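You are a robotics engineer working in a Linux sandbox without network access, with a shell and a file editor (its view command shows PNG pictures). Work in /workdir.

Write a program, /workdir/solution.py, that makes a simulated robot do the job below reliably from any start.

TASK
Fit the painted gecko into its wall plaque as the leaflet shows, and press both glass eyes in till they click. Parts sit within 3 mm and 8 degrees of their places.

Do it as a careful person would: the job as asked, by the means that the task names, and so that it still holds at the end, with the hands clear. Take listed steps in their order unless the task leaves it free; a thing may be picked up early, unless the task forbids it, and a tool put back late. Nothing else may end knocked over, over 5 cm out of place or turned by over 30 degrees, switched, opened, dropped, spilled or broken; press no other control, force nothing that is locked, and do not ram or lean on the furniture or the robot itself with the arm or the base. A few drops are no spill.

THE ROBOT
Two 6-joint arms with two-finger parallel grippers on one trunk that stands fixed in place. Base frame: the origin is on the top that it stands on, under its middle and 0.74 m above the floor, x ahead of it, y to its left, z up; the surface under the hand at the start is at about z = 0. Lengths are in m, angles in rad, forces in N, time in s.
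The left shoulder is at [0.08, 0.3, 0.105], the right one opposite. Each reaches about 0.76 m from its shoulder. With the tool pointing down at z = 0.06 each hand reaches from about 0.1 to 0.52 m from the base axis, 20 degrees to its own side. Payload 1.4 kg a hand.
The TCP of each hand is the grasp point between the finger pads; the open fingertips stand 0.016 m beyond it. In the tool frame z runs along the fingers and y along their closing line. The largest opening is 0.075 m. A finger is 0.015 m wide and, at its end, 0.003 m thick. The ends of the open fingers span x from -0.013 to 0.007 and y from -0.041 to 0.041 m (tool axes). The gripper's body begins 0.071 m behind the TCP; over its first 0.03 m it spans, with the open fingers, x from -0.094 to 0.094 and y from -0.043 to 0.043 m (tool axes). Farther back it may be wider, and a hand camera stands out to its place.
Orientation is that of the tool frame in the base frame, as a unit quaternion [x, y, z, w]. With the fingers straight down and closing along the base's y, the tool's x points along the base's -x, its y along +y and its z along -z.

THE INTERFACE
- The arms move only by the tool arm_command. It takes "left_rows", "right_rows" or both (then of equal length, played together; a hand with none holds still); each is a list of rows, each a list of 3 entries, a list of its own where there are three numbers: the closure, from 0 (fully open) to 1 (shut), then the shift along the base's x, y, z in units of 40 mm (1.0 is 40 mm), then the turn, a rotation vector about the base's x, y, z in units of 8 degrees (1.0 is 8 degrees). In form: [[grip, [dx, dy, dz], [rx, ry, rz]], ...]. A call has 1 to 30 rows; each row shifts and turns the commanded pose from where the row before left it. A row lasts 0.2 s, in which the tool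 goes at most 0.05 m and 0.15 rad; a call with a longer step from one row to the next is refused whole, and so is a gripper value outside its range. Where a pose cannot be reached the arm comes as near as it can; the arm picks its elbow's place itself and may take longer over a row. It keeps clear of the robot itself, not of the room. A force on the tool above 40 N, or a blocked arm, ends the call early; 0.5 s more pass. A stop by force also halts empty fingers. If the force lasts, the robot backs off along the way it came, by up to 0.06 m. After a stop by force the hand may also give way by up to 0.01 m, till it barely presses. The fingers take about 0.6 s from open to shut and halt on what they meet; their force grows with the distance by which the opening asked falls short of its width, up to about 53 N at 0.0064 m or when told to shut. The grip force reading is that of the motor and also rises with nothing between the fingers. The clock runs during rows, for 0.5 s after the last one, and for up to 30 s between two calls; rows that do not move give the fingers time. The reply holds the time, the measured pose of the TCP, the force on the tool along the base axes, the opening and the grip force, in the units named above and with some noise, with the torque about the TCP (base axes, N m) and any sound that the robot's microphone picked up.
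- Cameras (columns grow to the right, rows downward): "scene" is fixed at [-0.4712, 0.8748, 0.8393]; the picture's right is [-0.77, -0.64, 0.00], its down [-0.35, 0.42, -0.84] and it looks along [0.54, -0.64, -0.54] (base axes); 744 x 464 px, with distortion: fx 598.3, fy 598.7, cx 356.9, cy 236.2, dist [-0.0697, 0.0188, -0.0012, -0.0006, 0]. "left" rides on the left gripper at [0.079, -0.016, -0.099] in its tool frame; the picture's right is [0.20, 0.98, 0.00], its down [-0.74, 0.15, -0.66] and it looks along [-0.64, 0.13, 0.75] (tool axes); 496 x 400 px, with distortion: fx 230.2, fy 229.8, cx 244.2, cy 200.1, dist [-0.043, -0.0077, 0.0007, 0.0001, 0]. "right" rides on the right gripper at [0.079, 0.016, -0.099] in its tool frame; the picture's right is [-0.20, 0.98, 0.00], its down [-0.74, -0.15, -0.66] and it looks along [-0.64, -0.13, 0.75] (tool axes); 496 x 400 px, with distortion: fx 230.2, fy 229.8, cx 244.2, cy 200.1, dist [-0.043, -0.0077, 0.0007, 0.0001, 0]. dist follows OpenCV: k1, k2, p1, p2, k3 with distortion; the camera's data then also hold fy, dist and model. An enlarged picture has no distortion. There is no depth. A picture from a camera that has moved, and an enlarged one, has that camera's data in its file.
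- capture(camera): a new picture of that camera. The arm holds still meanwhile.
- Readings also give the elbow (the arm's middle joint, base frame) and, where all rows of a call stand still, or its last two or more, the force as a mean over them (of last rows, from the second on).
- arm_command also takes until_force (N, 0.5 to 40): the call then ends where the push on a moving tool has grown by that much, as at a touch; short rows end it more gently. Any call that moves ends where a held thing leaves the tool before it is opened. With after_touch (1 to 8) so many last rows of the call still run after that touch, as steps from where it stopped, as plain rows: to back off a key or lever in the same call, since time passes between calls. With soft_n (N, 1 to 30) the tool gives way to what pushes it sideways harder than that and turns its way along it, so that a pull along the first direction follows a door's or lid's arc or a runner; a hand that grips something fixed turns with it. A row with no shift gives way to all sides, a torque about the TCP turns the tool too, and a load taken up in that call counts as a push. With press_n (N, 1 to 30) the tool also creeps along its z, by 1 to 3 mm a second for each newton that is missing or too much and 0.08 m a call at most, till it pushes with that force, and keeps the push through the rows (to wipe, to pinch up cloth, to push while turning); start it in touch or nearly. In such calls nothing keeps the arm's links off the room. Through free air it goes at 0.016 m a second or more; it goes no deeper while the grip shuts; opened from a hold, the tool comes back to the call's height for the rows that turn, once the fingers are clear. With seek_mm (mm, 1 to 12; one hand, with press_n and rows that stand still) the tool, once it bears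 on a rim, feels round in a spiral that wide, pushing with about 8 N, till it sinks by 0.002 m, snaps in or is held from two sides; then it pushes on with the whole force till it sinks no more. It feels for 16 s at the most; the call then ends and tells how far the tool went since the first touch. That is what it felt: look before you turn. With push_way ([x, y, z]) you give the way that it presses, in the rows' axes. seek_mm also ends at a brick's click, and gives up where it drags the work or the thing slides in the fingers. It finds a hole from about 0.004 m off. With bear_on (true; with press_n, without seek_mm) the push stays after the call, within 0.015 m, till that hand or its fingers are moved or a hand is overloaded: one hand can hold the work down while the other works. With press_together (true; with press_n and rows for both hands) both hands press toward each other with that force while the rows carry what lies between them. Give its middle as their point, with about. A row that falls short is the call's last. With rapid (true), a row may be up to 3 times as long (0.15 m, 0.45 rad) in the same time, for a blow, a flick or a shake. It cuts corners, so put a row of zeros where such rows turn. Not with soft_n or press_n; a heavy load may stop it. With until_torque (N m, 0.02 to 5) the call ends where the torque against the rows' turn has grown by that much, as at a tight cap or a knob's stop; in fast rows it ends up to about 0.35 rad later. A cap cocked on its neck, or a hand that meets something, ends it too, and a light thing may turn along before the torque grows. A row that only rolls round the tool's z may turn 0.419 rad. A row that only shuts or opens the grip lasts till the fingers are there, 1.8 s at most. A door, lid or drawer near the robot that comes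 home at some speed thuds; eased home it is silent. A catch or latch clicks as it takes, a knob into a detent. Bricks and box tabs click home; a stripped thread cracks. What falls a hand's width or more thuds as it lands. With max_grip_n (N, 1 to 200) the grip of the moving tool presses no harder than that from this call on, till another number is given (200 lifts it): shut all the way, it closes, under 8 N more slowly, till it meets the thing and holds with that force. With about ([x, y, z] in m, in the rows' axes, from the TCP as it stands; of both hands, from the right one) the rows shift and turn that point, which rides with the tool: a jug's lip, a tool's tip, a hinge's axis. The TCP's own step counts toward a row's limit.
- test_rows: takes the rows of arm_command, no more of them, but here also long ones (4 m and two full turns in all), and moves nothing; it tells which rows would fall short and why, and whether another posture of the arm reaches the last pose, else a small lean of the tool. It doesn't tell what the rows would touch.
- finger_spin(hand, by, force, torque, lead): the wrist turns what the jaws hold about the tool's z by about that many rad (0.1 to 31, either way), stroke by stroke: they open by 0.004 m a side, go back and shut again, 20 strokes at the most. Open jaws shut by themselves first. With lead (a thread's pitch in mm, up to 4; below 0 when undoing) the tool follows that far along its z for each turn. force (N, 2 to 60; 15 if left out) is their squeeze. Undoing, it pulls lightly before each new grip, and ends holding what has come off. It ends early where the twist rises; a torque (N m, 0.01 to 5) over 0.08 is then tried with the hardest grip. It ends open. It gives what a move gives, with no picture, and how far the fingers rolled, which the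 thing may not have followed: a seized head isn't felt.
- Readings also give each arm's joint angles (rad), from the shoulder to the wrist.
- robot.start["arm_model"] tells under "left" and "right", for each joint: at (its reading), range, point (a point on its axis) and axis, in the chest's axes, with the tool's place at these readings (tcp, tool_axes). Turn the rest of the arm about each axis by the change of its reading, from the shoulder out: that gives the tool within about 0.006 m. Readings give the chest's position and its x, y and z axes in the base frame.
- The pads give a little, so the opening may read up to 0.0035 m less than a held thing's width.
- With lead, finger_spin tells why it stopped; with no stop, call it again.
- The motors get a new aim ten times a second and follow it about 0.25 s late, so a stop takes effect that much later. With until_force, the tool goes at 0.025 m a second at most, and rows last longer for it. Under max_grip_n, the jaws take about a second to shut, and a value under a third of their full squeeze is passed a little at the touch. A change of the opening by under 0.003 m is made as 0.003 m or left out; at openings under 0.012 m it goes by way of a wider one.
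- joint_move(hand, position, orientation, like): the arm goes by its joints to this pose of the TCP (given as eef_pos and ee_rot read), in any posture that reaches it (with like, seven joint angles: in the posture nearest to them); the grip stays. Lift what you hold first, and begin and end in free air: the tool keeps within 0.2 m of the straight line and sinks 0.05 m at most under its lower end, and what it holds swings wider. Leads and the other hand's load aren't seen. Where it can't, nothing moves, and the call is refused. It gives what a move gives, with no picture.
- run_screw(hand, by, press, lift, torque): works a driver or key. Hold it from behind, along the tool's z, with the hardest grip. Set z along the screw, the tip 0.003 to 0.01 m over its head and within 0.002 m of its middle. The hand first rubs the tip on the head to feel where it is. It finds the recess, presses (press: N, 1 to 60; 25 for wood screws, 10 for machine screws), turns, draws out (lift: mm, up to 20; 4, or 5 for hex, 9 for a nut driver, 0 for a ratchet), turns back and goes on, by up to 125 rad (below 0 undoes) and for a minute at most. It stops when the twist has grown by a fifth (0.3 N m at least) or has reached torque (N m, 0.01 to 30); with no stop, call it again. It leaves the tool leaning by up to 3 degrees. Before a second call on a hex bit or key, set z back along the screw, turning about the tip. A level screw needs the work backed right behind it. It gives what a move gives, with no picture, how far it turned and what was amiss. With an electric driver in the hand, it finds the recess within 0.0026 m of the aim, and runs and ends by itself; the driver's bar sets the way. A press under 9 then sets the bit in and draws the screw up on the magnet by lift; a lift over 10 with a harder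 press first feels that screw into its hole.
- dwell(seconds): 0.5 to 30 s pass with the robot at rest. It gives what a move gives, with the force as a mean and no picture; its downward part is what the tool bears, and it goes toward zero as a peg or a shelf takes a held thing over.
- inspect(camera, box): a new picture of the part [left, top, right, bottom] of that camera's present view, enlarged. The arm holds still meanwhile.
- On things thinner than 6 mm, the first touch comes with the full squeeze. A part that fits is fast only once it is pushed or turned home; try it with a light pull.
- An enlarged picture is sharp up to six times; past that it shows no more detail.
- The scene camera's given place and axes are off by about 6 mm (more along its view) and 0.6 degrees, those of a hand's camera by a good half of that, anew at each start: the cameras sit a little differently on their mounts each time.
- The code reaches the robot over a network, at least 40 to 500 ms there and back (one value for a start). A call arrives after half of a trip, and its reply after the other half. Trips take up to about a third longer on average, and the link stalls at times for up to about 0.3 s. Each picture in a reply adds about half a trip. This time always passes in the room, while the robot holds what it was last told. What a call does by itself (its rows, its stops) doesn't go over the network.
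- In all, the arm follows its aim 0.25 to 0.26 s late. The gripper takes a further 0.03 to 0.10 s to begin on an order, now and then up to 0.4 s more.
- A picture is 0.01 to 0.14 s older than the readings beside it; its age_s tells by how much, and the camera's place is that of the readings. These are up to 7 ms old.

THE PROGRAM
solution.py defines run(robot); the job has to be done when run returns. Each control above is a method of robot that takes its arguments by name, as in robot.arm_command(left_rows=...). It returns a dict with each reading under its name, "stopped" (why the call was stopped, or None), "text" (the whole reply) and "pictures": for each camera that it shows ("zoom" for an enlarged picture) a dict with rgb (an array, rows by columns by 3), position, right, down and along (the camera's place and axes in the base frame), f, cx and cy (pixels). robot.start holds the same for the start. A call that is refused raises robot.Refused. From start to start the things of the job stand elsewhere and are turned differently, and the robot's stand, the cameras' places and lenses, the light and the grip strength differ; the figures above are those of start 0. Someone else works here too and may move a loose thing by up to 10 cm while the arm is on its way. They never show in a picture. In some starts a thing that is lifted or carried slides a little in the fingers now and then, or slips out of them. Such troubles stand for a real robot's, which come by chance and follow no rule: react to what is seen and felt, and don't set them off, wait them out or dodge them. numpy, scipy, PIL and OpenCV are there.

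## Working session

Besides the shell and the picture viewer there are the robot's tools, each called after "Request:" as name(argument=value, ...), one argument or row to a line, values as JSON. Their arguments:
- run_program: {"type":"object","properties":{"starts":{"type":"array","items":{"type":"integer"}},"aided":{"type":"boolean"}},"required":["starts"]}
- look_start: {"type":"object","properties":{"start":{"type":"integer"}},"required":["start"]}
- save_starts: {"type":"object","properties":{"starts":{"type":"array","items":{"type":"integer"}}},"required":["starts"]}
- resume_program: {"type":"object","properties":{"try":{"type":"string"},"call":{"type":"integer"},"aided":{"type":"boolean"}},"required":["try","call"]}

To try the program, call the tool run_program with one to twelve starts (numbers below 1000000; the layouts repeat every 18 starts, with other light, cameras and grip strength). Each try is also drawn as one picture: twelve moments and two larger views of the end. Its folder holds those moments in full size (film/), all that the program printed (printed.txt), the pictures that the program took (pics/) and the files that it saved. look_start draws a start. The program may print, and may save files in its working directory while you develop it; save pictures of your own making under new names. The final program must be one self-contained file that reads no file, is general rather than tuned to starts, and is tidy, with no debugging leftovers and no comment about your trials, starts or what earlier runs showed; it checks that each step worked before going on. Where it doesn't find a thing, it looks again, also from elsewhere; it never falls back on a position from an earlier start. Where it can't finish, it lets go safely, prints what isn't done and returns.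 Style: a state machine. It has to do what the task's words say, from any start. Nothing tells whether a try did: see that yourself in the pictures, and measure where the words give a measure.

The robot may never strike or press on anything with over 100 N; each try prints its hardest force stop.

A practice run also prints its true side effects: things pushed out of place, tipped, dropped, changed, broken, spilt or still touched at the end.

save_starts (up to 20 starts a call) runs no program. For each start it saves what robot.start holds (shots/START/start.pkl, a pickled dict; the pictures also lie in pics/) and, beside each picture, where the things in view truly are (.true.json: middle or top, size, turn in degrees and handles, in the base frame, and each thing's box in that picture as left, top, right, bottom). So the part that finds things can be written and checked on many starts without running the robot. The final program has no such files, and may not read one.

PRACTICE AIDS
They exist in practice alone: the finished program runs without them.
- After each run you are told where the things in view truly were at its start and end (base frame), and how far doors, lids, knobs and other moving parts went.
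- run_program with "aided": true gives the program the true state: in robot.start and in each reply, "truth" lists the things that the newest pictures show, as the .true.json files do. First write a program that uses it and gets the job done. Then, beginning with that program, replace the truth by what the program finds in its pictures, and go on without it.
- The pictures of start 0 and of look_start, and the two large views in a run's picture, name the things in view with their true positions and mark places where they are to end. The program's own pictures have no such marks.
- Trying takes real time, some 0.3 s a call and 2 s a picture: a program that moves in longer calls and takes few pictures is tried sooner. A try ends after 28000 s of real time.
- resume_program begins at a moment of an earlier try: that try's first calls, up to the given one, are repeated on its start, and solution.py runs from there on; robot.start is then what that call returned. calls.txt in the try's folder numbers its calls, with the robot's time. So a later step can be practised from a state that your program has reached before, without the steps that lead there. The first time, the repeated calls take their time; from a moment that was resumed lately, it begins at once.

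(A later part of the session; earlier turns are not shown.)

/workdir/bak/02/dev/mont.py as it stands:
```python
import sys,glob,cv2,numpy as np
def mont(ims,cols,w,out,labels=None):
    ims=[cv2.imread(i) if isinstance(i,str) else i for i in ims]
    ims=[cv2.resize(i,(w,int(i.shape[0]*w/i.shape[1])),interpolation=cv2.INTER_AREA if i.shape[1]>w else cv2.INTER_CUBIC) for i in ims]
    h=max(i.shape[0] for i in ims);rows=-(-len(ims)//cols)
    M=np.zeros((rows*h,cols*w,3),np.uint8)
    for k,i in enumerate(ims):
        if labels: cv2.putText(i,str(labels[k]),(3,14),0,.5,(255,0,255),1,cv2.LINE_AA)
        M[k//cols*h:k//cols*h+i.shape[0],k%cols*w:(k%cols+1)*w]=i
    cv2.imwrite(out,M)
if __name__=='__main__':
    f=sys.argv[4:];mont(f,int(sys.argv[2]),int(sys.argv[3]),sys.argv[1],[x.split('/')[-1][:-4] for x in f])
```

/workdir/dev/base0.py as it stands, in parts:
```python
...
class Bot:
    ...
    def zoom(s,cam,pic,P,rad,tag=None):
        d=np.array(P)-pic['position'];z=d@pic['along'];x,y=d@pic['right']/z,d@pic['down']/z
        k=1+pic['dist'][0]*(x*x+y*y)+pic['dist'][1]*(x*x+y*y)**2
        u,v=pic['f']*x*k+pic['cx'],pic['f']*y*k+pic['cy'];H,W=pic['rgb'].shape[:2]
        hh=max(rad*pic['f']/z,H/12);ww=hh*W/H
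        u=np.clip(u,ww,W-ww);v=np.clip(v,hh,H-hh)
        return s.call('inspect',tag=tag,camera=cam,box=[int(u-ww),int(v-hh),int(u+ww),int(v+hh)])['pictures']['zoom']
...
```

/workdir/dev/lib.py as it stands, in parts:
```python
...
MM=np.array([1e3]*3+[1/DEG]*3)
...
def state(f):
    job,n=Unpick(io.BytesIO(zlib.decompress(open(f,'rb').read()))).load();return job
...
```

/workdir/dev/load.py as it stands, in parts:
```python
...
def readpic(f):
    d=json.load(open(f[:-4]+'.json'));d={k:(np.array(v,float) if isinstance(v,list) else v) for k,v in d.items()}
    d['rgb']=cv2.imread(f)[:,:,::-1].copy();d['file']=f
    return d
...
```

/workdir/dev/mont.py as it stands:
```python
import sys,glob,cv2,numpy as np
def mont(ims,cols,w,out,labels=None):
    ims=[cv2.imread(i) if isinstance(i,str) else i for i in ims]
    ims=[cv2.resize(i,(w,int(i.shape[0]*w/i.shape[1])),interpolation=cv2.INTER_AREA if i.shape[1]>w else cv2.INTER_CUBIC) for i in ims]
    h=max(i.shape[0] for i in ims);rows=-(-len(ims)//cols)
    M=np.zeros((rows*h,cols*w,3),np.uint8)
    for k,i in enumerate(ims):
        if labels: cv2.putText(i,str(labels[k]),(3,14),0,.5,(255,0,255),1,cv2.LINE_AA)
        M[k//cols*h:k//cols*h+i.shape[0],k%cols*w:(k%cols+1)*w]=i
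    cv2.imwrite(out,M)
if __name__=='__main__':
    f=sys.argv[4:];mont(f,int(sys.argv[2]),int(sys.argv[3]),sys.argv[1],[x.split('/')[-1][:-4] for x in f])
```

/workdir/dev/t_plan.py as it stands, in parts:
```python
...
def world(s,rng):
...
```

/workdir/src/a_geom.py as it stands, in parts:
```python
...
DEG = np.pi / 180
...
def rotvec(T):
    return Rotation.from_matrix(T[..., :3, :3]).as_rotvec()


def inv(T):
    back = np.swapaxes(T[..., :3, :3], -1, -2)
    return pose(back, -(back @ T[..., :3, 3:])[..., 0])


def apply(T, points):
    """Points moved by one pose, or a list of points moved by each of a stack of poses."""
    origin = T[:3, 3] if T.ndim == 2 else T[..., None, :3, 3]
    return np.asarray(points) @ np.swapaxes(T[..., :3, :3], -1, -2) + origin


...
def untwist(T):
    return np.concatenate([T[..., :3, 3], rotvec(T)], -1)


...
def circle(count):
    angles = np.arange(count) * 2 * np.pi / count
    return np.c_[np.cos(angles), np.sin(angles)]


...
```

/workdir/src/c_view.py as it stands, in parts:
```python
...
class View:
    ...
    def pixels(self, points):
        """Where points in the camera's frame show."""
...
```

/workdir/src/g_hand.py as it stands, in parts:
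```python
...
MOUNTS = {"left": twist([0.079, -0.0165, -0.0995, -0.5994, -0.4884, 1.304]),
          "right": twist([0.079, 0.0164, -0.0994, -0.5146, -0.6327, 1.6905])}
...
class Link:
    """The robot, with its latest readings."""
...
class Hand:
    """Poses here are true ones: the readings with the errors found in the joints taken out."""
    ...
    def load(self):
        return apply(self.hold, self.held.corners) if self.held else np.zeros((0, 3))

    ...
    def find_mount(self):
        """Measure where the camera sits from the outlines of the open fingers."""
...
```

```bash
cd /workdir; sed -n 86,145p src/e_table.py; cat src/h_room.py src/f_eyes.py
```

```text
    for _ in range(2):
        score, board = find_pattern(pale, layers, np.arange(-90, 90, 2) * DEG, 0)
        if score > 0.3:
            boards.append(board)
            corners = (apply(board, at_height(BOARD_OUTLINE, 0))[:, :2] - CORNER) / CELL
            cv2.fillPoly(pale, [corners.astype(np.int32)], -1)
    return boards


class Plaque:
    """Measured by the rim of its recess and by the dots of the parts that lie in it."""

    def __init__(self, parts):
        self.pose, self.parts = None, parts
        self.rim, self.outward = along_outline(RECESS, 0.0015)

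    def seated(self):
        return [part for part in self.parts if part.seat is not None]

    def darkness(self, view):
        return np.where(view.green > GREEN, 0.5, 1.0).astype(np.float32) * view.red

    def edges(self, view, M):
        hidden = view.hidden | view.others
        for part in self.seated():
            part.hide(view, hidden, M @ part.seat)
        near = ((inv(M)[:2, 3] - self.rim) * self.outward).sum(1) > 0
        groups = [upright_edges(self.rim[side], self.outward[side], HALF, view.red, 20, sigma, hidden)
                  for side, sigma in ((near, 0.3), (~near, 0.7))]
        for part in self.seated():
            points = apply(part.seat, at_height(part.rings, HALF))
            normals = at_height(part.inward, 0) @ part.seat[:3, :3].T
            groups.append(Edges(points, np.cross(UP, normals), normals, view.red, 14, 0.6))
        return groups

    def follow(self, view, M, reach=0.005, spread=(0.005, 0.005, 0.002, 0.004, 0.004, 0.03)):
        """The fit from a guess that may be off by as much as reach, or None."""
        dark = self.darkness(view)
        shown = view.pixels(apply(M, at_height(self.rim, HALF)))
        shown = shown[view.open_at(shown)]
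        if len(shown) < 30:
            return None
        image = np.clip((blur(dark, 1.5) - view.sample(blur(dark, 12), shown).mean()) / 40, -1, 1)
        band = 0.002 + reach / 12
        probes = np.r_[(self.rim + band * self.outward)[::3], (self.rim - band * self.outward)[::3]]
        weights = np.repeat([1.0, -1.0], len(probes) // 2)
        poses = slid_poses(M, reach, reach / 8, np.linspace(-4, 4, 7) * reach)
        start = poses[score_poses(view, image, poses, at_height(probes, HALF), weights).argmax()]
        reaches = np.geomspace(0.001 + reach / 4, 0.0008, 6)
        fit = fit_edges(view, lambda M: self.edges(view, M), start, reaches, M, spread)
        return fit if fit.count > 60 and fit.share > 0.6 else None

    def recognise(self, view):
        """Find the plaque anywhere in the picture."""
        dark, reached = from_above(view, self.darkness(view), 2 * HALF)
        around = blur(dark * reached, 10) / (blur(reached.astype(np.float32), 10) + 1e-6)
        image = np.clip((dark / (around + 1) - 1) / 0.2, -1, 1) * reached
        layers = [(PLAQUE_OUTLINE * 0.92, 0.3), (RECESS, -1)]
        _, guess = find_pattern(image, layers, np.arange(0, 360, 4) * DEG, HALF)
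        return self.follow(view, inv(view.pose) @ guess, 0.02, (0.03,) * 3 + (0.06,) * 3)


# --------------------------------------------------------------------------------------
# The room above the table, and ways through it
# --------------------------------------------------------------------------------------

MAP_CORNER, MAP_SIZE, MAP_CELL = np.array([-0.3, -0.95]), np.array([1200, 1900]), 0.001
FIXTURES = [(rectangle(0.06, 0.6) + (0.03, 0), 0.12), (0.05 * circle(16), 1.0),  # the robot's own
            (0.055 * circle(16) + (0.06, 0.3), 0.17), (0.055 * circle(16) + (0.06, -0.3), 0.17)]
HOVER = 0.045  # how far over a thing's place a hand arrives and leaves


class Terrain:
    """Maps of heights: the bare ground, everything on it, and that with a safety margin."""

    def __init__(self, world, without=None):
        self.exact = np.zeros(MAP_SIZE[::-1], np.float32)
        for board in world.boards:
            self.block(board, BOARD_OUTLINE, BOARD)
        if world.plaque.pose is not None:
            self.block(world.plaque.pose, PLAQUE_OUTLINE, 2 * HALF)
            self.block(world.plaque.pose, RECESS, BOARD)
        self.ground = self.exact.copy()
        for point in world.suspects:
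            self.block(pose(position=point), 0.03 * circle(16), 0.035)
        for thing in world.things():
            if thing is not without and thing.pose is not None:
                cloud = apply(thing.pose, thing.cloud)
                np.maximum.at(self.exact, self.cells(cloud), cloud[:, 2])
        if world.leaflet is not None:
            for z in np.arange(0, LEAFLET_HEIGHT, 0.005):
                depth = LEAFLET_DEPTH - z * LEAFLET_LEAN
                outline = rectangle(depth, LEAFLET_WIDTH + 0.02) + (LEAFLET_DEPTH - depth / 2, 0)
                self.block(world.leaflet, outline, z + 0.005)
        for outline, height in FIXTURES:
            self.block(pose(), outline, height)
        self.exact = cv2.dilate(self.exact, np.ones((3, 3), np.uint8))
        self.wide = cv2.dilate(self.exact, np.ones((21, 21), np.uint8))

    def block(self, T, outline, height):
        corners = (apply(T, at_height(outline, 0))[:, :2] - MAP_CORNER) / MAP_CELL
        cv2.fillPoly(self.exact, [np.rint(corners).astype(np.int32)], float(height))

    @staticmethod
    def cells(points):
        index = np.clip((points[..., :2] - MAP_CORNER) / MAP_CELL + 0.5, 0, MAP_SIZE - 1).astype(np.int32)
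        return index[..., 1], index[..., 0]

    def headroom(self, heights, tools, points):
        """How far points that ride with the tool stay over a map, for each of the tool's poses."""
        placed = apply(tools, points)
        return (placed[..., 2] - heights[self.cells(placed)]).min(-1)

    def routes(self, hand, goal):
        """Yield lists of joint angles to sweep through so that hand and load keep clear."""
        points = np.r_[finger_points(hand.width())[::3], HOUSING, hand.load()]
        start, shares = hand.joints(), np.linspace(0, 1, 50)

        def clear(first, last):
            room = self.headroom(self.wide, hand.true_pose(np.linspace(first, last, len(shares))), points)
            needed = np.full(len(shares), 0.015)
            if first is start:
                needed = np.minimum(needed, room[0] - 0.002 + 0.05 * shares)
            if last is goal:
                needed = np.minimum(needed, room[-1] - 0.002 + 0.05 * shares[::-1])
            return (room >= needed).all()

        if clear(start, goal):
            yield [goal]
        random = np.random.default_rng(0)
        vias = np.linspace(start, goal, 300) + random.normal(0, 1, (300, 6)) * random.uniform(0.05, 0.5, (300, 1))
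        vias = vias[hand.leeway(hand.true_pose(vias)) > 0.03]
        vias = vias[((vias > JOINT_LOW) & (vias < JOINT_HIGH)).all(1)]
        vias = vias[np.argsort(norm(vias - (start + goal) / 2))]
        outward = [via for via in vias if clear(start, via)]
        inward = [via for via in vias if clear(via, goal)]
        while outward and inward:
            pairs = sorted(itertools.product(outward[:25], inward[:25]), key=lambda pair: norm(pair[0] - pair[1]))
            yield from itertools.islice(([first, last, goal] for first, last in pairs if clear(first, last)), 1)
            outward, inward = outward[10:], inward[10:]

    def viewpoints(self, hand, point, distance, room=0.02):
        """The tool's poses from which its camera sees a point aslant, over the fingers."""
        axes = (yaws(24)[:, None, :3, :3] @ DOWN @ rot_y(np.array([0, -12, -24, -36]) * DEG)).reshape(-1, 3, 3)
        spot = hand.mount[:3, 3] + distance * unit(np.array([-0.47, 0, 1]))
        tools = pose(axes, point - axes @ spot)
        points = np.r_[finger_points(WIDEST)[::3], HOUSING]
        margins = at_height(room * circle(8), 0)[:, None]
        clear = self.headroom(self.wide, shifted(tools, margins), points).min(0) > room
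        return tools[clear & (hand.leeway(tools) > 0.06)]


def spread_out(hand, tools, count):
    """Of the tool's poses the nearest to the present one, then those that differ most."""
    joints = hand.joints_for(tools)
    chosen = [norm(joints - hand.joints()).argmin()] if len(tools) else []
    while len(chosen) < min(count, len(tools)):
        chosen.append(norm(joints[:, None] - joints[chosen]).min(1).argmax())
    return list(tools[chosen])


# --------------------------------------------------------------------------------------
# The glass eyes. An eye's frame has its origin under the glass and z towards the pupil.
# --------------------------------------------------------------------------------------

def turned(profile):
    """Points on the surface that a list of radii and heights in mm sweeps round z."""
    return np.vstack([at_height(radius * circle(20), z) for radius, z in millimetres(profile)])


GLASS = turned("6,0 5.95,6.5 4.85,9 2.5,10.7")
PEG = turned("2.3,0 2.3,-4.7 1.3,-6")
PUPIL = turned("2.7,10.5 2.7,11")
EYE_RADIUS, EYE_TOP = 0.006, 0.011
EYE_MIDDLE = np.array([0, 0, 0.005])
HOLDER_TOP = 0.018
PROPPED = 103 * DEG  # tilted further, an eye lies with its peg up on something


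def silhouette(view, M, points, *measuring):
    """The edges of a convex thing as the camera sees it, with normals pointing inward."""
    hull = points[cv2.convexHull(view.pixels(apply(M, points)).astype(np.float32), returnPoints=False)[:, 0]]
    sides = np.roll(hull, -1, 0) - hull
    rays = unit(hull - inv(M)[:3, 3])
    ends = np.cumsum(norm(np.cross(sides, rays)))
    stations = np.arange(0.0003, ends[-1], 0.0006)
    side = np.searchsorted(ends, stations)
    spots = hull[side] + sides[side] * (1 - (ends[side] - stations) / np.diff(ends, prepend=0)[side])[:, None]
    normals = unit(np.cross(sides[side], rays[side]))
    normals *= np.sign(((points.mean(0) - spots) * normals).sum(1))[:, None]
    return Edges(spots, unit(sides[side]), normals, *measuring)


def amber_spots(view):
    """Where on the table something small and amber shows, the most striking first."""
    amber, reached = from_above(view, view.amber, 0.015)
    paint, _ = from_above(view, (view.green > GREEN).astype(np.float32), 0.015)
    amber = np.where(reached, amber, 0)
    peaks = (blur(amber, 1.0) - np.maximum(blur(amber, 4), 0.25)) * (blur(paint, 2) < 0.25)
    found = np.argwhere((peaks == cv2.dilate(peaks, np.ones((7, 7), np.uint8))) & (peaks > 0.07))
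    found = found[np.argsort(-peaks[tuple(found.T)])]
    return at_height(CORNER + found[:, ::-1] * CELL, 0.015)


class Eye:
    """One glass eye; pose is where it was last seen, seat where it stands in the head."""

    name, radius = "eye", 0.011
    resting = pose(rot_y(-88 * DEG), EYE_RADIUS * UP)
    corners, sole = np.r_[GLASS, PEG], np.zeros((1, 3))
    cloud = np.linspace(corners, EYE_MIDDLE, 6).reshape(-1, 3)

    def __init__(self):
        self.pose, self.seat, self.home = None, None, False
        self.sightings, self.propped = [], False

    def standing(self):
        return tilt_of(self.pose) < 45 * DEG

    def alike(self):
        """The poses that the eye's turning round its own axis allows a grip to start from."""
        return self.pose @ yaws(24 if self.standing() else 1)

    @staticmethod
    def hide(view, mask, M):
        view.fill_hull(mask, apply(M, np.r_[GLASS, PEG]))

    @staticmethod
    def edges(view, M, peg):
        """The outlines of the glass, of the pupil where it borders on the glass, and of the peg."""
        def covered(points, mask):
            mask = mask.copy()
            view.fill_hull(mask, apply(M, points))
            return mask

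        nothing = np.zeros_like(view.hidden)
        facing = unit(inv(M)[:3, 3])[2] > 0.15
        stem = covered(PEG, view.hidden) if peg else view.hidden
        glass = covered(GLASS * 1.1 - (0, 0, 0.0005), view.hidden)
        beyond = view.hidden | (1 - covered(GLASS * 0.94 + (0, 0, 0.0003), nothing))
        return [silhouette(view, M, GLASS, view.amber, 0.06, 0.6, covered(PUPIL * (1.2, 1.2, 1), stem) if facing else stem),
                silhouette(view, M, PUPIL, -view.red, 20, 0.3, beyond if facing else 1 - nothing),
                silhouette(view, M, PEG, view.amber, 0.04, 1.5, glass if peg else 1 - nothing)]

    def refine(self, view, M, spread, peg=True):
        """The fit from a close guess, or None unless the glass and the pupil agree."""
        rough = fit_edges(view, lambda M: self.edges(view, M, peg)[::2], M, (0.004, 0.003, 0.002), M, spread)
        fit = fit_edges(view, lambda M: self.edges(view, M, peg), rough.M, (0.0015, 0.001, 0.0007, 0.0007), M, spread)
        pupil = fit.counts[1] < 6 or fit.shares[1] > 0.6
        agreeing = np.dot(fit.counts[:2], fit.shares[:2]) > 0.7 * sum(fit.counts[:2])
        return fit if pupil and agreeing and fit.counts[0] > 5 and fit.count > 16 else None

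    def best_of(self, view, starts):
        def merit(fit):
            return np.dot(fit.counts, 2 * np.array(fit.shares) - 1) - 8 * (tilt_of(view.pose @ fit.M) > PROPPED)

        return max(filter(None, (self.refine(view, *start) for start in starts)), key=merit, default=None)

    def follow(self, view, M):
        return self.recognise(view, apply(view.pose @ M, EYE_MIDDLE))

    def follow_held(self, view, M):
        """The fit between the pads. The picture tells neither its distance nor its lean, which are kept."""
        ray = unit(inv(M)[:3, 3] * (1, 0, 1))
        stiffness = np.diag(1 / np.array([0.003, 0.0002, 0.003, 0.005, 0.001, 0.001]) ** 2)
        stiffness[:3, :3] += np.outer(ray, ray) / 0.00005 ** 2
        slips = [M @ pose(position=np.cross(ray, (0, slip, 0))) for slip in (0, -0.006, -0.003, 0.003, 0.006)]
        fit = self.best_of(view, [(slip, stiffness) for slip in slips])
        return fit if fit and (apart(fit.M, M)[0] < 0.001 or fit.shares[0] > 0.5) else None

    def follow_seated(self, view, socket):
        """The fit with the peg in a socket, at any depth."""
        spread = (0.00002, 0.00002, 0.005, 0.002, 0.002, 0.001)
        return self.best_of(view, [(socket @ pose(position=z * UP), spread, False) for z in (0, 0.002, 0.004)])

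    def recognise(self, view, point):
        """Fit an eye, standing or lying any way round, to the amber nearest to a point."""
        seen = apply(inv(view.pose), point)
        scale = view.focal[0] / seen[2]
        rows, columns = np.indices(view.amber.shape)
        distance = norm(np.dstack([columns, rows]) - view.pixels(seen)) / scale
        merit = blur(np.clip(view.amber - 0.3, 0, 0.25) * (view.hidden == 0), 0.003 * scale)
        row, column = np.unravel_index((merit * np.exp(-(distance / 0.04) ** 2)).argmax(), merit.shape)
        middle = view.on_level((column, row), point[2])
        starts = [(np.eye(3), (0.02, 0.02, 0.01, 0.03, 0.03, 0.03), False)]
        starts += [(rot_z(yaw * DEG) @ rot_y(-tilt * DEG), (0.01, 0.02, 0.02, 0.4, 0.03, 0.03), True)
                   for tilt in (88, 115) for yaw in range(0, 360, 30)]
        fit = self.best_of(view, [(inv(view.pose) @ pose(axes, middle - axes @ EYE_MIDDLE), spread, peg)
                                  for axes, spread, peg in starts])
        if fit is None or fit.counts[0] < 25:
            return None
        inside = view.pixels(apply(fit.M, EYE_MIDDLE + at_height(0.004 * circle(12), 0)))
        return fit if np.median(view.sample(view.amber, inside)) > 0.38 else None
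```

```bash
cd /workdir; cat src/g_hand.py; grep -n "GRIPS" -A12 src/b_shapes.py | head -16
```

```text
# --------------------------------------------------------------------------------------
# A hand: its arm's geometry, its camera and its moves
# --------------------------------------------------------------------------------------

# The joints: base yaw, shoulder, elbow, wrist pitch, wrist yaw, roll
JOINT_LOW = np.array([-2.4, -1.53, 0.04, -1.535, -1.53, -2.059])
JOINT_HIGH = np.array([2.4, 2.05, 3.05, 1.535, 1.53, 2.059])
SHOULDER = (0.02, 0.105)  # out from the base's axis, and up
UPPER_ARM, FOREARM, CRANK, WRIST = 0.264, np.hypot(0.245, 0.06), np.arctan2(0.06, 0.245), 0.074
WRIST_TO_TCP = np.array([0.044, 0, 0.1662])
MOUNTS = {"left": twist([0.079, -0.0165, -0.0995, -0.5994, -0.4884, 1.304]),
          "right": twist([0.079, 0.0164, -0.0994, -0.5146, -0.6327, 1.6905])}
WIDEST = 0.075

# A finger's cross-sections from tip to root, in the tool's frame with y from its pad
FINGER = millimetres("""
    7,0,16 7,2.8,16 -6.6,2.8,14.8 -6.6,0,14.8
    7,0,-10.7 7,7.6,-10.7 -23,4,-10.7 -23,0,-10.7
    7,0,-58 7,28,-58 -55,24,-58 -55,0,-58""").reshape(3, 4, 3)
FINGERTIP = np.array([0, 0, 0.0154])
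HOUSING = np.r_[grid(np.linspace(-0.094, 0.01, 6), np.linspace(-0.043, 0.043, 5), (-0.073, -0.1)),
                grid((0.066, 0.092), (-0.03, 0, 0.03), (-0.087, -0.112)),
                at_height(0.055 * circle(12) - (0.044, 0), -0.14),
                at_height(0.06 * circle(12) - (0.044, 0), -0.2)]


def fingers_at(points, opening):
    """A finger's points for both fingers at an opening."""
    return [(points + (0, opening / 2, 0)) * (1, side, 1) for side in (1, -1)]


def finger_points(opening):
    tip, knee, root = FINGER
    sections = [tip + share * (knee - tip) for share in (0, 0.15, 0.3, 0.6)]
    sections += [knee + share * (root - knee) for share in (0, 0.3, 0.6, 1)]
    rows = [np.linspace(section[:2], section[:1:-1], 5) for section in sections]
    return np.vstack(fingers_at(np.reshape(rows, (-1, 3)), opening))


class Link:
    """The robot, with its latest readings."""

    def __init__(self, robot):
        self.robot, self.readings = robot, robot.start
        self.clicked = False  # whether something has been heard to snap home

    def act(self, **arguments):
        """Make a move. False if it is refused."""
        try:
            self.readings = self.robot.arm_command(**arguments)
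        except self.robot.Refused as refusal:  # DEV
            note("REFUSED", refusal, loud=True)  # DEV
            return False  # DEV
        except self.robot.Refused:
            return False
        self.clicked |= bool(re.search(r"heard:.*(snap|click)", self.readings["text"]))
        return True

    def allows(self, rows):
        try:
            return "fall short" not in self.robot.test_rows(**rows)["text"]
        except self.robot.Refused:
            return False

    def picture(self, camera, box=None):
        if box is None:
            return View(self.robot.capture(camera=camera)["pictures"][camera])
        return View(self.robot.inspect(camera=camera, box=box)["pictures"]["zoom"])

    def close_up(self, camera, lens, points, margin):
        """An enlarged picture round points in the camera's frame, or None if they are outside."""
        pixels = lens.pixels(points)
        if not (points[:, 2] > 0.02).all() or not ((pixels > 0) & (pixels < lens.size)).all(1).any():
            return None
        low, high = pixels.min(0), pixels.max(0)
        span = high - low + 2 * margin * lens.focal[0] / points[:, 2].mean()
        half = lens.size / 2 * np.clip((span / lens.size).max(), 1 / 6, 0.9)
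        middle = np.clip((low + high) / 2, half, lens.size - half)
        return self.picture(camera, [int(value) for value in np.r_[middle - half, middle + half]])


class Scene:
    """The fixed camera."""

    accuracy = 0.006

    def __init__(self, link, hands):
        self.link, self.hands = link, hands
        self.lens = View(link.readings["pictures"]["scene"])
        self.pose = self.lens.pose

    def locate(self, view):
        view.pose = self.pose

    def look(self, points=None, margin=0.02):
        """A picture with the arms masked; enlarged round points in the base frame, if given."""
        back = inv(self.pose)
        view = None if points is None else self.link.close_up("scene", self.lens, apply(back, points), margin)
        view = view or self.link.picture("scene")
        view.camera = self
        self.locate(view)
        for hand in self.hands:
            joints, tool = hand.chain(hand.joints())
            for ends in itertools.pairwise([hand.base] + joints):
                view.fill_hull(view.hidden, apply(back, np.vstack([end + 0.035 * CUBE for end in ends])))
            view.fill_hull(view.hidden, apply(back @ tool, np.r_[HOUSING, finger_points(WIDEST)]))
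        return view


class Hand:
    """Poses here are true ones: the readings with the errors found in the joints taken out."""

    accuracy = 0.001

    def __init__(self, link, name):
        self.link, self.name = link, name
        self.side = 1 if name == "left" else -1
        self.base = np.array([0.06, 0.3 * self.side, 0])
        self.parking = pose(rot_z(1.3 * self.side) @ rot_y(-0.3) @ DOWN, (0.14, 0.62 * self.side, 0.15))
        self.lens = View(link.readings["pictures"][name])
        self.mount = MOUNTS[name]
        self.errors = np.zeros(18)  # of the six joints, then of the tool's pose and the base's
        self.aim = self.reading()
        self.adrift = False  # whether a stop or a press has left the aim in doubt
        self.opening = WIDEST
        self.held, self.hold = None, None  # a thing, and its pose in the tool's frame

    # Geometry

    def chain(self, joints):
        """The shoulder, elbow and wrist, and the tool's pose, for joint angles."""
        yaw, shoulder, elbow, pitch, wrist_yaw, roll = np.moveaxis(joints, -1, 0)
        swivel, pitch = rot_z(yaw), shoulder + elbow + pitch - np.pi
        points = [self.base + swivel @ (SHOULDER[0], 0, SHOULDER[1])]
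        for length, angle in ((UPPER_ARM, shoulder), (FOREARM, shoulder + elbow - CRANK), (-WRIST, pitch)):
            points.append(points[-1] + swivel @ rot_y(angle) @ (length * UP))
        axes = swivel @ rot_y(pitch) @ rot_x(wrist_yaw) @ rot_z(roll) @ DOWN
        return points, pose(axes, points[-1] + axes @ WRIST_TO_TCP)

    def solve(self, T):
        """The joint angles for tool poses; NaN where they are out of reach."""
        x, y, z = np.moveaxis(apply(T, -WRIST_TO_TCP[None])[..., 0, :] - self.base, -1, 0)
        yaw = np.arctan2(y, x)
        axes = rot_z(-yaw) @ T[..., :3, :3] @ DOWN
        pitch = np.arctan2(axes[..., 0, 2], axes[..., 2, 2])
        out = np.hypot(x, y) - SHOULDER[0] + WRIST * np.sin(pitch)
        up = z - SHOULDER[1] + WRIST * np.cos(pitch)
        cosine = (out ** 2 + up ** 2 - UPPER_ARM ** 2 - FOREARM ** 2) / (2 * UPPER_ARM * FOREARM)
        bend = np.arccos(np.where(abs(cosine) <= 1, cosine, np.nan))
        shoulder = np.arctan2(out, up) - np.arctan2(FOREARM * np.sin(bend), UPPER_ARM + FOREARM * cosine)
        return np.stack([yaw, shoulder, bend + CRANK, pitch + np.pi - shoulder - bend - CRANK,
                         -np.arcsin(np.clip(axes[..., 1, 2], -1, 1)),
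                         np.arctan2(axes[..., 1, 0], axes[..., 1, 1])], -1)

    def footing(self, errors):
        return pose(position=self.base) @ twist(errors[12:]) @ pose(position=-self.base)

    def true_pose(self, joints, errors=None):
        errors = self.errors if errors is None else errors
        return self.footing(errors) @ self.chain(joints + errors[:6])[1] @ twist(errors[6:12])

    def joints_for(self, T):
        return self.solve(inv(self.footing(self.errors)) @ T @ inv(twist(self.errors[6:12]))) - self.errors[:6]

    def leeway(self, T):
        """How far the joints stay from their limits and from a stretched arm at poses."""
        joints = self.joints_for(T)
        room = np.minimum(joints - JOINT_LOW, JOINT_HIGH - joints).min(-1)
        return np.nan_to_num(np.minimum(room, (joints[..., 2] - CRANK - 0.2) / 2), nan=-1)

    # Readings

    def read(self, name):
        return self.link.readings[f"{self.name}_{name}"]

    def reading(self):
        """The tool's pose as the motors tell it."""
        q, side = self.read("joint angles"), self.side
        joints = np.array([-side * q[0], q[1], q[3], q[4], side * (q[5] - np.pi / 2), side * q[6]])
        return pose(self.chain(joints)[1][:3, :3], self.read("eef_pos"))

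    def joints(self):
        return self.solve(self.reading())

    def tool(self):
        return self.true_pose(self.joints())

    def width(self):
        return self.read("width")

    def empty(self):
        return self.width() < 0.004

    def load(self):
        return apply(self.hold, self.held.corners) if self.held else np.zeros((0, 3))

    # The camera

    def locate(self, view):
        view.pose = self.true_pose(view.joints) @ self.mount

    def look(self, points=None, margin=0.02):
        """A picture with the gripper masked; enlarged round points in the base frame, if given."""
        back = inv(self.tool() @ self.mount)
        view = None if points is None else self.link.close_up(self.name, self.lens, apply(back, points), margin)
        view = view or self.link.picture(self.name)
        view.camera, view.joints = self, self.joints()
        self.locate(view)
        tool = inv(self.mount)
        for finger in fingers_at(FINGER, self.width()):
            for piece in (finger[:2], finger[1:]):
                view.fill_hull(view.hidden, apply(tool, piece.reshape(-1, 3)))
        view.fill_hull(view.hidden, apply(tool, grid((-0.09, 0.012), (-0.062, 0.062), (-0.06, -0.11))))
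        size = 2 * int(0.006 * view.focal[0] + 0.5) + 1
        view.hidden = cv2.dilate(view.hidden, np.ones((size, size), np.uint8))
        return view

    def find_mount(self):
        """Measure where the camera sits from the outlines of the open fingers."""
        outline = millimetres("-19,0,-6 -6.6,0,14.8 7,0,16 7,2.8,16 6.8,7.6,-10.7 6.7,12,-21")
        inward = np.array([(0, 1, 0), (0, 1, 0), (0, 0, -1), (0, -1, 0), (0, -1, 0)])
        shares = np.linspace(0.1, 0.9, 10)[:, None, None]
        points = np.vstack(fingers_at((outline[:-1] + shares * np.diff(outline, axis=0)).reshape(-1, 3), WIDEST))
        tangents, normals = (np.vstack(fingers_at(np.tile(vectors, (10, 1)), 0))
                             for vectors in (unit(np.diff(outline, axis=0)), inward))
        guess = inv(MOUNTS[self.name])
        view = self.link.close_up(self.name, self.lens, apply(guess, points), 0.012)
        dark = -np.clip(blur(view.rgb.max(2), 0.6), 50, 170)
        edges = Edges(points, tangents, normals, dark, 20, 1.0)
        poses = slid_poses(guess, 0.012, 0.001, axes=np.eye(3))
        probes = np.r_[points + 0.001 * normals, points - 0.003 * normals]
        start = poses[score_poses(view, blur(dark, 3), poses, probes, np.repeat([1, -1], len(points))).argmax()]
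        fit = fit_edges(view, lambda M: [edges], start, (0.004, 0.003, 0.002, 0.001, 0.001), guess,
                        (0.005,) * 3 + (0.002,) * 3)
        if fit.share > 0.6:
            self.mount = inv(fit.M)
        return fit.share > 0.6

    # Moves

    def rows(self, aims):
        """The rows that lead through poses as the motors read them."""
        closure = float(np.clip(1 - self.opening / WIDEST, 0, 1))
        return {f"{self.name}_rows": [[closure, ((aim - last)[:3, 3] / 0.04).tolist(),
                                       (rotvec(aim @ inv(last)) / (8 * DEG)).tolist()]
                                      for last, aim in itertools.pairwise([self.aim, *aims])]}

    def send(self, aims, **options):
        """Command poses, one a row. False if the arm was held up."""
        for first in range(0, len(aims), 30):
            if not self.link.act(**self.rows(aims[first:first + 30]), **options):
                return False
            reply, self.aim = self.link.readings, aims[first:first + 30][-1]
            held_up = reply["stopped"] or "out of reach" in reply["text"]
            if held_up or "press_n" in options:
                self.aim, self.adrift = self.reading(), True
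            if held_up:
                note("held up", self.name, reply["stopped"], reply["text"][:150].replace("\n", " | "))  # DEV
                return False
        return True

    def line(self, aim, step):
        """The rows of a straight move from the present aim."""
        distance, angle = apart(self.aim, aim)
        shares = np.linspace(0, 1, int(max(distance / step, angle / min(8 * step, 0.12))) + 2)[1:]
        turn, shift = rotvec(aim @ inv(self.aim)), (aim - self.aim)[:3, 3]
        return [pose(rot(share * turn) @ self.aim[:3, :3], self.aim[:3, 3] + share * shift) for share in shares]

    def aim_for(self, T):
        return self.chain(self.joints_for(T))[1]

    def move(self, T, step=0.012, **options):
        """Go straight to a pose."""
        aim = self.aim_for(T)
        return np.isfinite(aim).all() and self.send(self.line(aim, step) + [aim], **options)

    def nudge(self, shift, turn=(0, 0, 0), step=0.012, **options):
        """Shift and turn the aim from where it is."""
        aim = pose(rot(turn) @ self.aim[:3, :3], self.aim[:3, 3] + shift)
        return self.send(self.line(aim, step) + [aim], **options)

    def settle(self, T, tolerance=0.001, tries=5):
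        """Work off the joints' lag at a pose; give the distance that is left."""
        for attempt in range(tries + 1):
            tool = self.tool()
            error = T[:3, 3] - tool[:3, 3]
            lag = norm((self.aim - self.reading())[:3, 3])
            if norm(error) < tolerance or attempt == tries or lag > 0.009:
                return norm(error)
            self.nudge(0.8 * error, 0.5 * rotvec(T @ inv(tool)))

    def tap(self, shift, turn, aside=0):
        """Lift and come down on a corrected aim. A slight rocking frees joints that stick."""
        aim = pose(rot(turn) @ self.aim[:3, :3], self.aim[:3, 3] + shift)
        outward = unit((aim[:3, 3] - self.base) * (1, 1, 0))
        rocking = rot(2 * DEG * outward + DEG * np.cross(UP, outward))
        lifted = pose(rocking @ aim[:3, :3], aim[:3, 3] + 0.011 * UP + aside)
        return self.send(self.line(lifted, 0.04) + [lifted, raised(aim, 0.007), raised(aim, 0.004), aim])

    def press(self, force, rows=6, **options):
        """Creep straight down till the tool pushes with a force."""
        self.send([self.aim] * rows, press_n=force, push_way=[0, 0, -1], **options)

    def rise(self, height=0.045):
        """Go straight up, or as far as the arm can."""
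        for share in (1, 0.7, 0.4):
            if self.leeway(raised(self.tool(), share * height)) > 0.01:
                self.nudge(share * height * UP)
                break
        if self.adrift:
            self.aim, self.adrift = self.reading(), False

    def may_sweep(self, corners):
        """Whether the robot finds its own body clear of a way through a list of joint angles."""
        legs = [np.linspace(start, end, 30 // len(corners) + 1)[1:]
                for start, end in itertools.pairwise([self.solve(self.aim)] + list(corners))]
        return np.isfinite(legs).all() and self.link.allows(self.rows(self.chain(np.vstack(legs))[1]))

    def sweep(self, corners):
        """Move the joints evenly through a list of joint angles, resting at each."""
        aims = []
        for start, end in itertools.pairwise([self.solve(self.aim)] + list(corners)):
            path = self.chain(np.linspace(start, end, 400))[1]
            moved = norm(np.diff(path[:, :3, 3], axis=0)) / 0.035
            turned = norm(rotvec(path[1:] @ inv(path[:-1]))) / 0.135
            rows = np.cumsum(np.maximum(moved, turned))
            marks = np.linspace(0, rows[-1], int(rows[-1]) + 2)[1:-1]
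            aims += list(path[np.searchsorted(rows, marks)]) + [path[-1]] * 2
        return self.send(aims)

    def open_to(self, opening, **options):
        self.opening = min(opening, WIDEST)
        self.send([self.aim] * 2, **options)


class Calibration:
    """Finds the arms' errors from how the hands see the unmoved plaque and parts that lie flat."""

    spread = np.tile(np.repeat([0.04, 0.003, 0.008, 0.003, 0.015], [6, 3, 3, 3, 3]), 2)
    plaque_weights = 1 / np.repeat([0.0005, 0.003], 3)
    part_weights = np.array([0, 0, 1 / 0.0008, 1 / 0.012, 1 / 0.012, 0])

    def __init__(self, hands, plaque):
        self.hands, self.plaque = hands, plaque
        self.sightings = {hand: [] for hand in hands}

    def add(self, view, M, flat=None):
        """Take in a sighting of the plaque, or of a part that must have a flat pose."""
        self.sightings[view.camera].append((view.joints, M, pose() if flat is None else flat, flat is None))
        start = np.r_[self.plaque[:2, 3], yaw_of(self.plaque), self.hands[0].errors, self.hands[1].errors]
        x = least_squares(self.misfit, start, x_scale=0.01, loss="soft_l1", f_scale=2, max_nfev=20).x
        note("calibrate before", self.misfit(start)[36:].std(), "after", self.misfit(x)[36:].std())  # DEV
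        self.plaque = flat_pose(x[0], x[1], HALF, x[2])
        self.hands[0].errors, self.hands[1].errors = x[3:].reshape(2, -1)
        view.camera.locate(view)

    def misfit(self, x):
        misfits = [x[3:] / self.spread]
        for hand, errors in zip(self.hands, x[3:].reshape(2, -1)):
            if self.sightings[hand]:
                joints, M, known, is_plaque = map(np.array, zip(*self.sightings[hand]))
                known[is_plaque] = flat_pose(x[0], x[1], HALF, x[2])
                off = untwist(inv(known) @ hand.true_pose(joints, errors) @ hand.mount @ M)
                misfits.append((off * np.where(is_plaque[:, None], self.plaque_weights, self.part_weights)).ravel())
        return np.concatenate(misfits)
121:GRIPS = {
122-    "body": "2,-0.4,90,43.7 -19,-0.5,90,41.2 21.8,3.1,102,40.6",
123-    "head": "3.2,0.8,80,39.3",
124-    "thick tail": "0.1,5.1,78,20.4 22.9,-5.3,56,18 -20.9,7.7,96,23",
125-    "curled tail": "-12.5,-19,80,12.5 1.7,-7.6,38,55.7",
126-    "left front leg": "1.6,-2,106,13.4 20.5,13.5,155,14",
127-    "right front leg": "5.1,2.9,50,13.3 13,-20,168,15",
128-    "left hind leg": "-3.6,-5.2,64,14 -17.5,18,172,15.5",
129-    "right hind leg": "-2.5,4.3,120,13.9 -13,-20.5,18,15.7",
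130-}
131-HALF = 0.008  # half the thickness of the plaque and of a part
132-BOARD = 0.010  # the height of the boards, and of the recess's floor
```

```bash
cd /workdir; R=runs/016_start3/dbg; R4=runs/016_start4; ls $R4/dbg | grep jpg | awk -F'[_c.]' '$3>=440 && $3<=475' | tr '\n' ' '; python3 dev/mont.py v/a.png 3 520 $R/040*jpg $R/041*jpg $R/042*jpg $R/044*jpg $R/045*jpg $R/046*jpg; cat dev/lib.py; cat src/a_geom.py | grep -E "^def |^[A-Z]+ =|^import|^from"
```

```text
144_c440.jpg 145_c443.jpg 146_c446.jpg 147_c448.jpg 148_c455.jpg 149_c458.jpg 150_c460.jpg 151_c462.jpg 152_c465.jpg 153_c467.jpg 154_c470.jpg 155_c472.jpg 156_c475.jpg import glob,sys,pickle,json,time
sys.path.insert(0,'/workdir/dev')
from load import readpic,load
from mont import mont
for _f in sorted(glob.glob('/workdir/src/*.py')): exec(compile(open(_f).read(),_f,'exec'))
exec(open('/workdir/dev/devlayer.py').read())
np.set_printoptions(precision=3,suppress=True,linewidth=170)
def truth(s): return json.load(open(f'/workdir/shots/{s%18}/pics/000_scene.true.json'))['things']
def tpose(t): return pose(rot_z(t['yaw']*DEG),t['centre'])
MM=np.array([1e3]*3+[1/DEG]*3)
def pics(run):
    n=lambda f:int(f.split('/')[-1].split('_')[0]);fs=sorted(glob.glob(run+'/pics/*.png'),key=n)
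    return [f for f in fs if n(f)>n(fs[0])]
def dview(run,k):
    d=pickle.load(open(glob.glob(f'{run}/dbg/{k:03d}_*.pkl')[0],'rb'));v=View(readpic(pics(run)[d['pic']-1]));v.pose=d['pose']
    v.hidden,v.others=(np.unpackbits(d[k])[:v.hidden.size].reshape(v.hidden.shape) for k in('hidden','others'));return v
def state(f):
    job,n=Unpick(io.BytesIO(zlib.decompress(open(f,'rb').read()))).load();return job
def u8(a,lo,hi): return cv2.cvtColor(np.clip((a-lo)/(hi-lo)*255,0,255).astype(np.uint8),cv2.COLOR_GRAY2BGR)
import copy
import itertools
import re
from collections import Counter
from dataclasses import dataclass
from enum import Enum, auto
from functools import cached_property
import cv2
import numpy as np
from scipy import ndimage
from scipy.optimize import least_squares
from scipy.spatial import KDTree
from scipy.spatial.transform import Rotation
UP = np.array([0.0, 0.0, 1.0])
DOWN = np.diag([-1.0, 1.0, -1.0])  # the tool's axes with the fingers straight down
DEG = np.pi / 180
def pose(rotation=np.eye(3), position=(0, 0, 0)):
def rot(vector):
def rot_about(axis, angle):
def rot_x(angle):
def rot_y(angle):
def rot_z(angle):
def rotvec(T):
def inv(T):
def apply(T, points):
def twist(x):
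def untwist(T):
def shifted(T, shift):
def raised(T, height):
def flat_pose(x, y, z, yaw):
def levelled(T):
def yaw_of(T):
def tilt_of(T):
def apart(A, B):
def norm(vectors):
def unit(vectors):
def swing(start, end):
def at_height(points, z):
def grid(*axes):
CUBE = grid(*[(-1, 1)] * 3)
def circle(count):
def rectangle(length, width):
def along_outline(polygon, spacing):
def depth_inside(polygon, points):
def filled(polygon, spacing):
def yaws(count):
```

View /workdir/v/a.png

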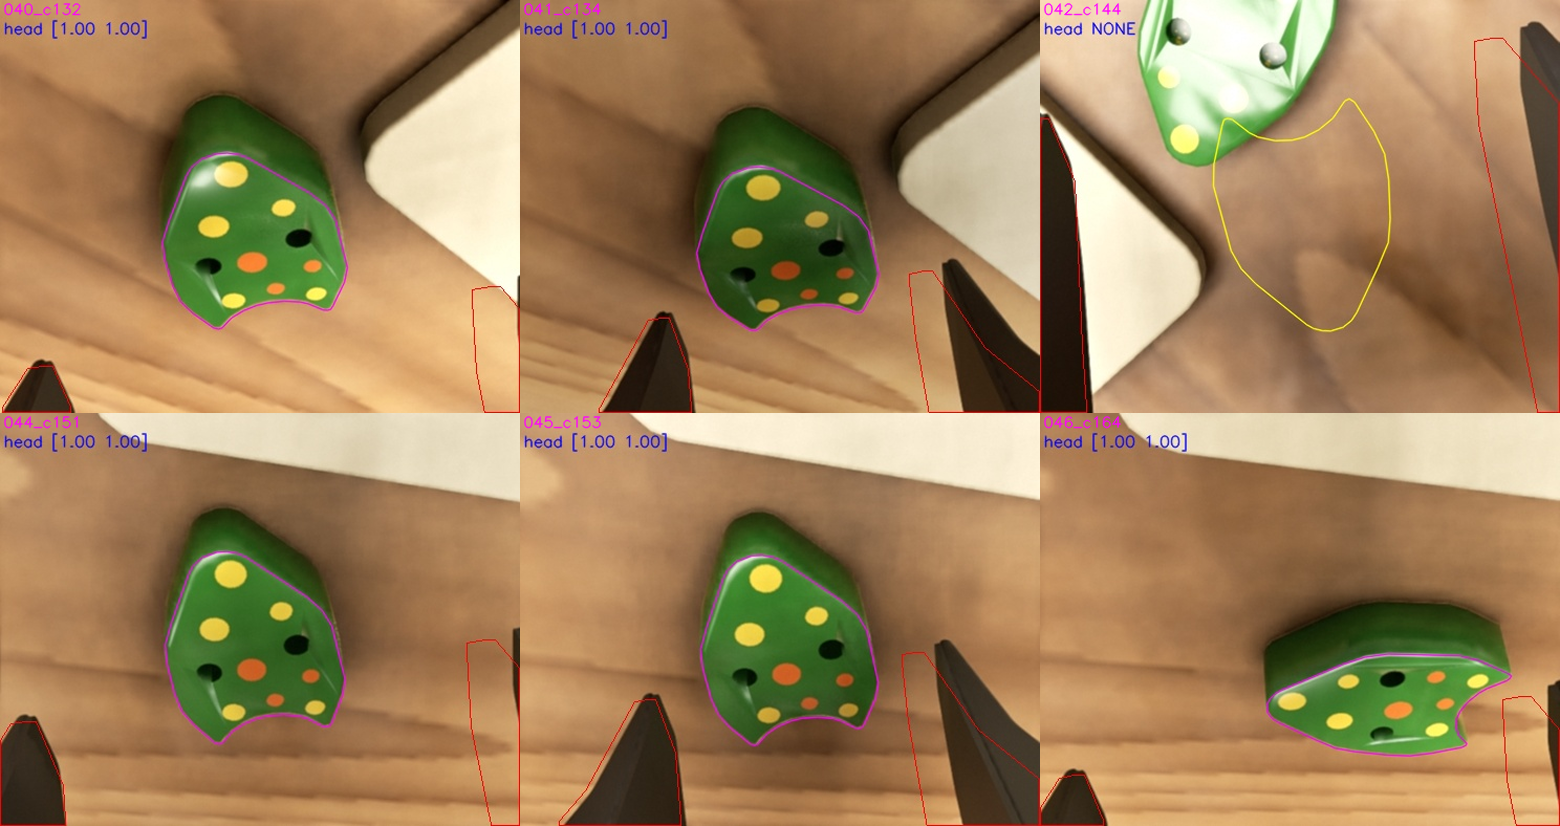

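```bash
cd /workdir; cat dev/t_mount.py; cat dev/load.py; ls shots; ls runs/016_start3/pics | head -12; cat > dev/t.py <<'E'
from lib import *
for r in ('016_start0','016_start3','016_start4','016_start5','012_start1','012_start2'):
    j=state(sorted(glob.glob(f'runs/{r}/state/*CHOOSE*'))[0])
    for h in j.world.hands: print(r,h.name,untwist(inv(MOUNTS[h.name])@h.mount)*MM, (h.mount-MOUNTS[h.name])[:3,3]*1e3)
E
python3 dev/t.py
```

```text
from lib import *
def note(*a): print(*a)
class R:
    def __init__(s,st,f): s.start=st;s.f=f
    def inspect(s,camera,box): return {'pictures':{'zoom':s.f(camera)}}
out={'left':[],'right':[]}
for s in range(18):
    st=pickle.load(open(f'shots/{s}/start.pkl','rb'));L=Link(R(st,lambda c:st['pictures'][c]))
    for n in out:
        h=Hand(L,n);ok=h.find_mount();d=np.r_[(h.mount-MOUNTS[n])[:3,3],rotvec(h.mount@inv(MOUNTS[n]))]*MM;out[n].append(d)
        print(s,n,ok,np.round(d,1),end=' | ')
    print()
for n in out: print(np.mean(out[n],0),np.std(out[n],0))
st=pickle.load(open(f'shots/13/start.pkl','rb'));L=Link(R(st,lambda c:readpic('runs/006_start13/pics/%s_zoom.png'%{'left':'026','right':'037'}[c])))
for n in out:
    h=Hand(L,n);print(h.find_mount(),np.r_[(h.mount-MOUNTS[n])[:3,3],rotvec(h.mount@inv(MOUNTS[n]))]*MM)
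    import base0
    a=np.array([.3,.4,1.3,1.2,.3,.5]);print(abs(h.chain(a)[1]-base0.fk(n,a)).max(),h.solve(h.chain(a)[1]),h.solve(h.chain(np.array([a,a]))[1]).shape)
import pickle,glob,json,cv2,numpy as np
def readpic(f):
    d=json.load(open(f[:-4]+'.json'));d={k:(np.array(v,float) if isinstance(v,list) else v) for k,v in d.items()}
    d['rgb']=cv2.imread(f)[:,:,::-1].copy();d['file']=f
    return d
def load(run):
    log=pickle.load(open(run+'/log.pkl','rb'))
    fs=sorted([f for f in glob.glob(run+'/pics/*.png') if not f.split('/')[-1].startswith('000_')],key=lambda f:int(f.split('/')[-1].split('_')[0]))
    es=[e for e in log if e['name'] in('capture','inspect')]
    assert len(fs)==len(es),(len(fs),len(es))
    for e,f in zip(es,fs): e['file']=f
    return log,es
0
1
10
11
12
13
14
15
16
17
2
3
4
5
6
7
8
9
000_left.json
000_left.png
000_right.json
000_right.png
000_scene.json
000_scene.png
001_scene.json
001_scene.png
002_zoom.json
002_zoom.png
004_zoom.json
004_zoom.png
016_start0 left [ 2.548  0.087  2.5   -0.019  0.09   0.408] [-1.156  2.841  1.829]
016_start0 right [-2.172 -0.271 -6.104  0.08  -0.05  -0.138] [ 4.566 -1.269 -4.426]
016_start3 left [-2.245 -3.887 -0.319  0.011  0.053  0.327] [ 2.621 -2.835  2.311]
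016_start3 right [0. 0. 0. 0. 0. 0.] [0. 0. 0.]
016_start4 left [ 0.873 -3.435  0.539  0.058  0.036  0.061] [2.367 0.401 2.663]
016_start4 right [ 0.214 -3.45  -1.397  0.118 -0.026 -0.03 ] [3.403 0.926 1.211]
016_start5 left [-2.005 -4.803  5.582 -0.017  0.092  0.401] [-0.449 -1.956  7.363]
016_start5 right [ 1.44  -3.895 -3.155  0.04  -0.038 -0.004] [4.612 2.429 0.178]
012_start1 left [ 3.158 -3.45   3.152  0.102  0.057 -0.046] [1.16  2.984 4.643]
012_start1 right [ 0.928 -3.117 -4.479 -0.06  -0.057 -0.357] [ 4.992  1.985 -1.333]
012_start2 left [ 0.38  -0.939 -0.843  0.014  0.05   0.242] [ 1.313  0.116 -0.019]
012_start2 right [ 0.392  0.869 -7.755 -0.044 -0.019 -0.392] [ 4.263  1.287 -6.42 ]
```

```bash
cd /workdir; cat > dev/t_mount.py <<'E'
from lib import *
class R:
    def __init__(s,st,f): s.start=st;s.f=f
    def inspect(s,camera,box): return {'pictures':{'zoom':s.f(camera)}}
import builtins
_fe=fit_edges
LAST={}
def fit_edges(view,edges_at,M,*a):
    f=_fe(view,edges_at,M,*a);LAST.update(view=view,fit=f,edges=edges_at(f.M),start=M);return f
ims=[]
for run in sys.argv[1:]:
    s=int(run.split('start')[1]);st=pickle.load(open(f'shots/{s%18}/start.pkl','rb'))
    zs=sorted(glob.glob(run+'/pics/*zoom.png'))[:2]
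    L=Link(R(st,lambda c:readpic(zs[c=='right'])))
    for n in('left','right'):
        h=Hand(L,n);ok=h.find_mount();f=LAST['fit'];v=LAST['view']
        print(run,n,ok,f.counts,np.round(f.shares,2),(inv(f.M)-MOUNTS[n])[:3,3]*1e3,rotvec(inv(f.M)@inv(MOUNTS[n]))/DEG)
        im=cv2.resize(v.rgb[:,:,::-1].astype(np.uint8),None,fx=2,fy=2)
        for M,c in((LAST['start'],(255,0,0)),(f.M,(0,0,255))):
            for e in LAST['edges']:
                for p in v.pixels(apply(M,e.points)): cv2.circle(im,tuple(np.rint(p*2+.5).astype(int)),1,c,-1)
        ims.append(cv2.resize(im,(780,630)))
ims=ims[:4]
cv2.imwrite('v/a.png',np.vstack([np.hstack(ims[k:k+2]) for k in range(0,len(ims),2)]))
E
python3 dev/t_mount.py runs/016_start3 runs/016_start0 runs/016_start4 runs/016_start5 runs/012_start1 runs/012_start2
```

```text
Traceback (most recent call last):
  File "/workdir/dev/t_mount.py", line 16, in <module>
    h=Hand(L,n);ok=h.find_mount();f=LAST['fit'];v=LAST['view']
                                    ~~~~^^^^^^^
KeyError: 'fit'
```

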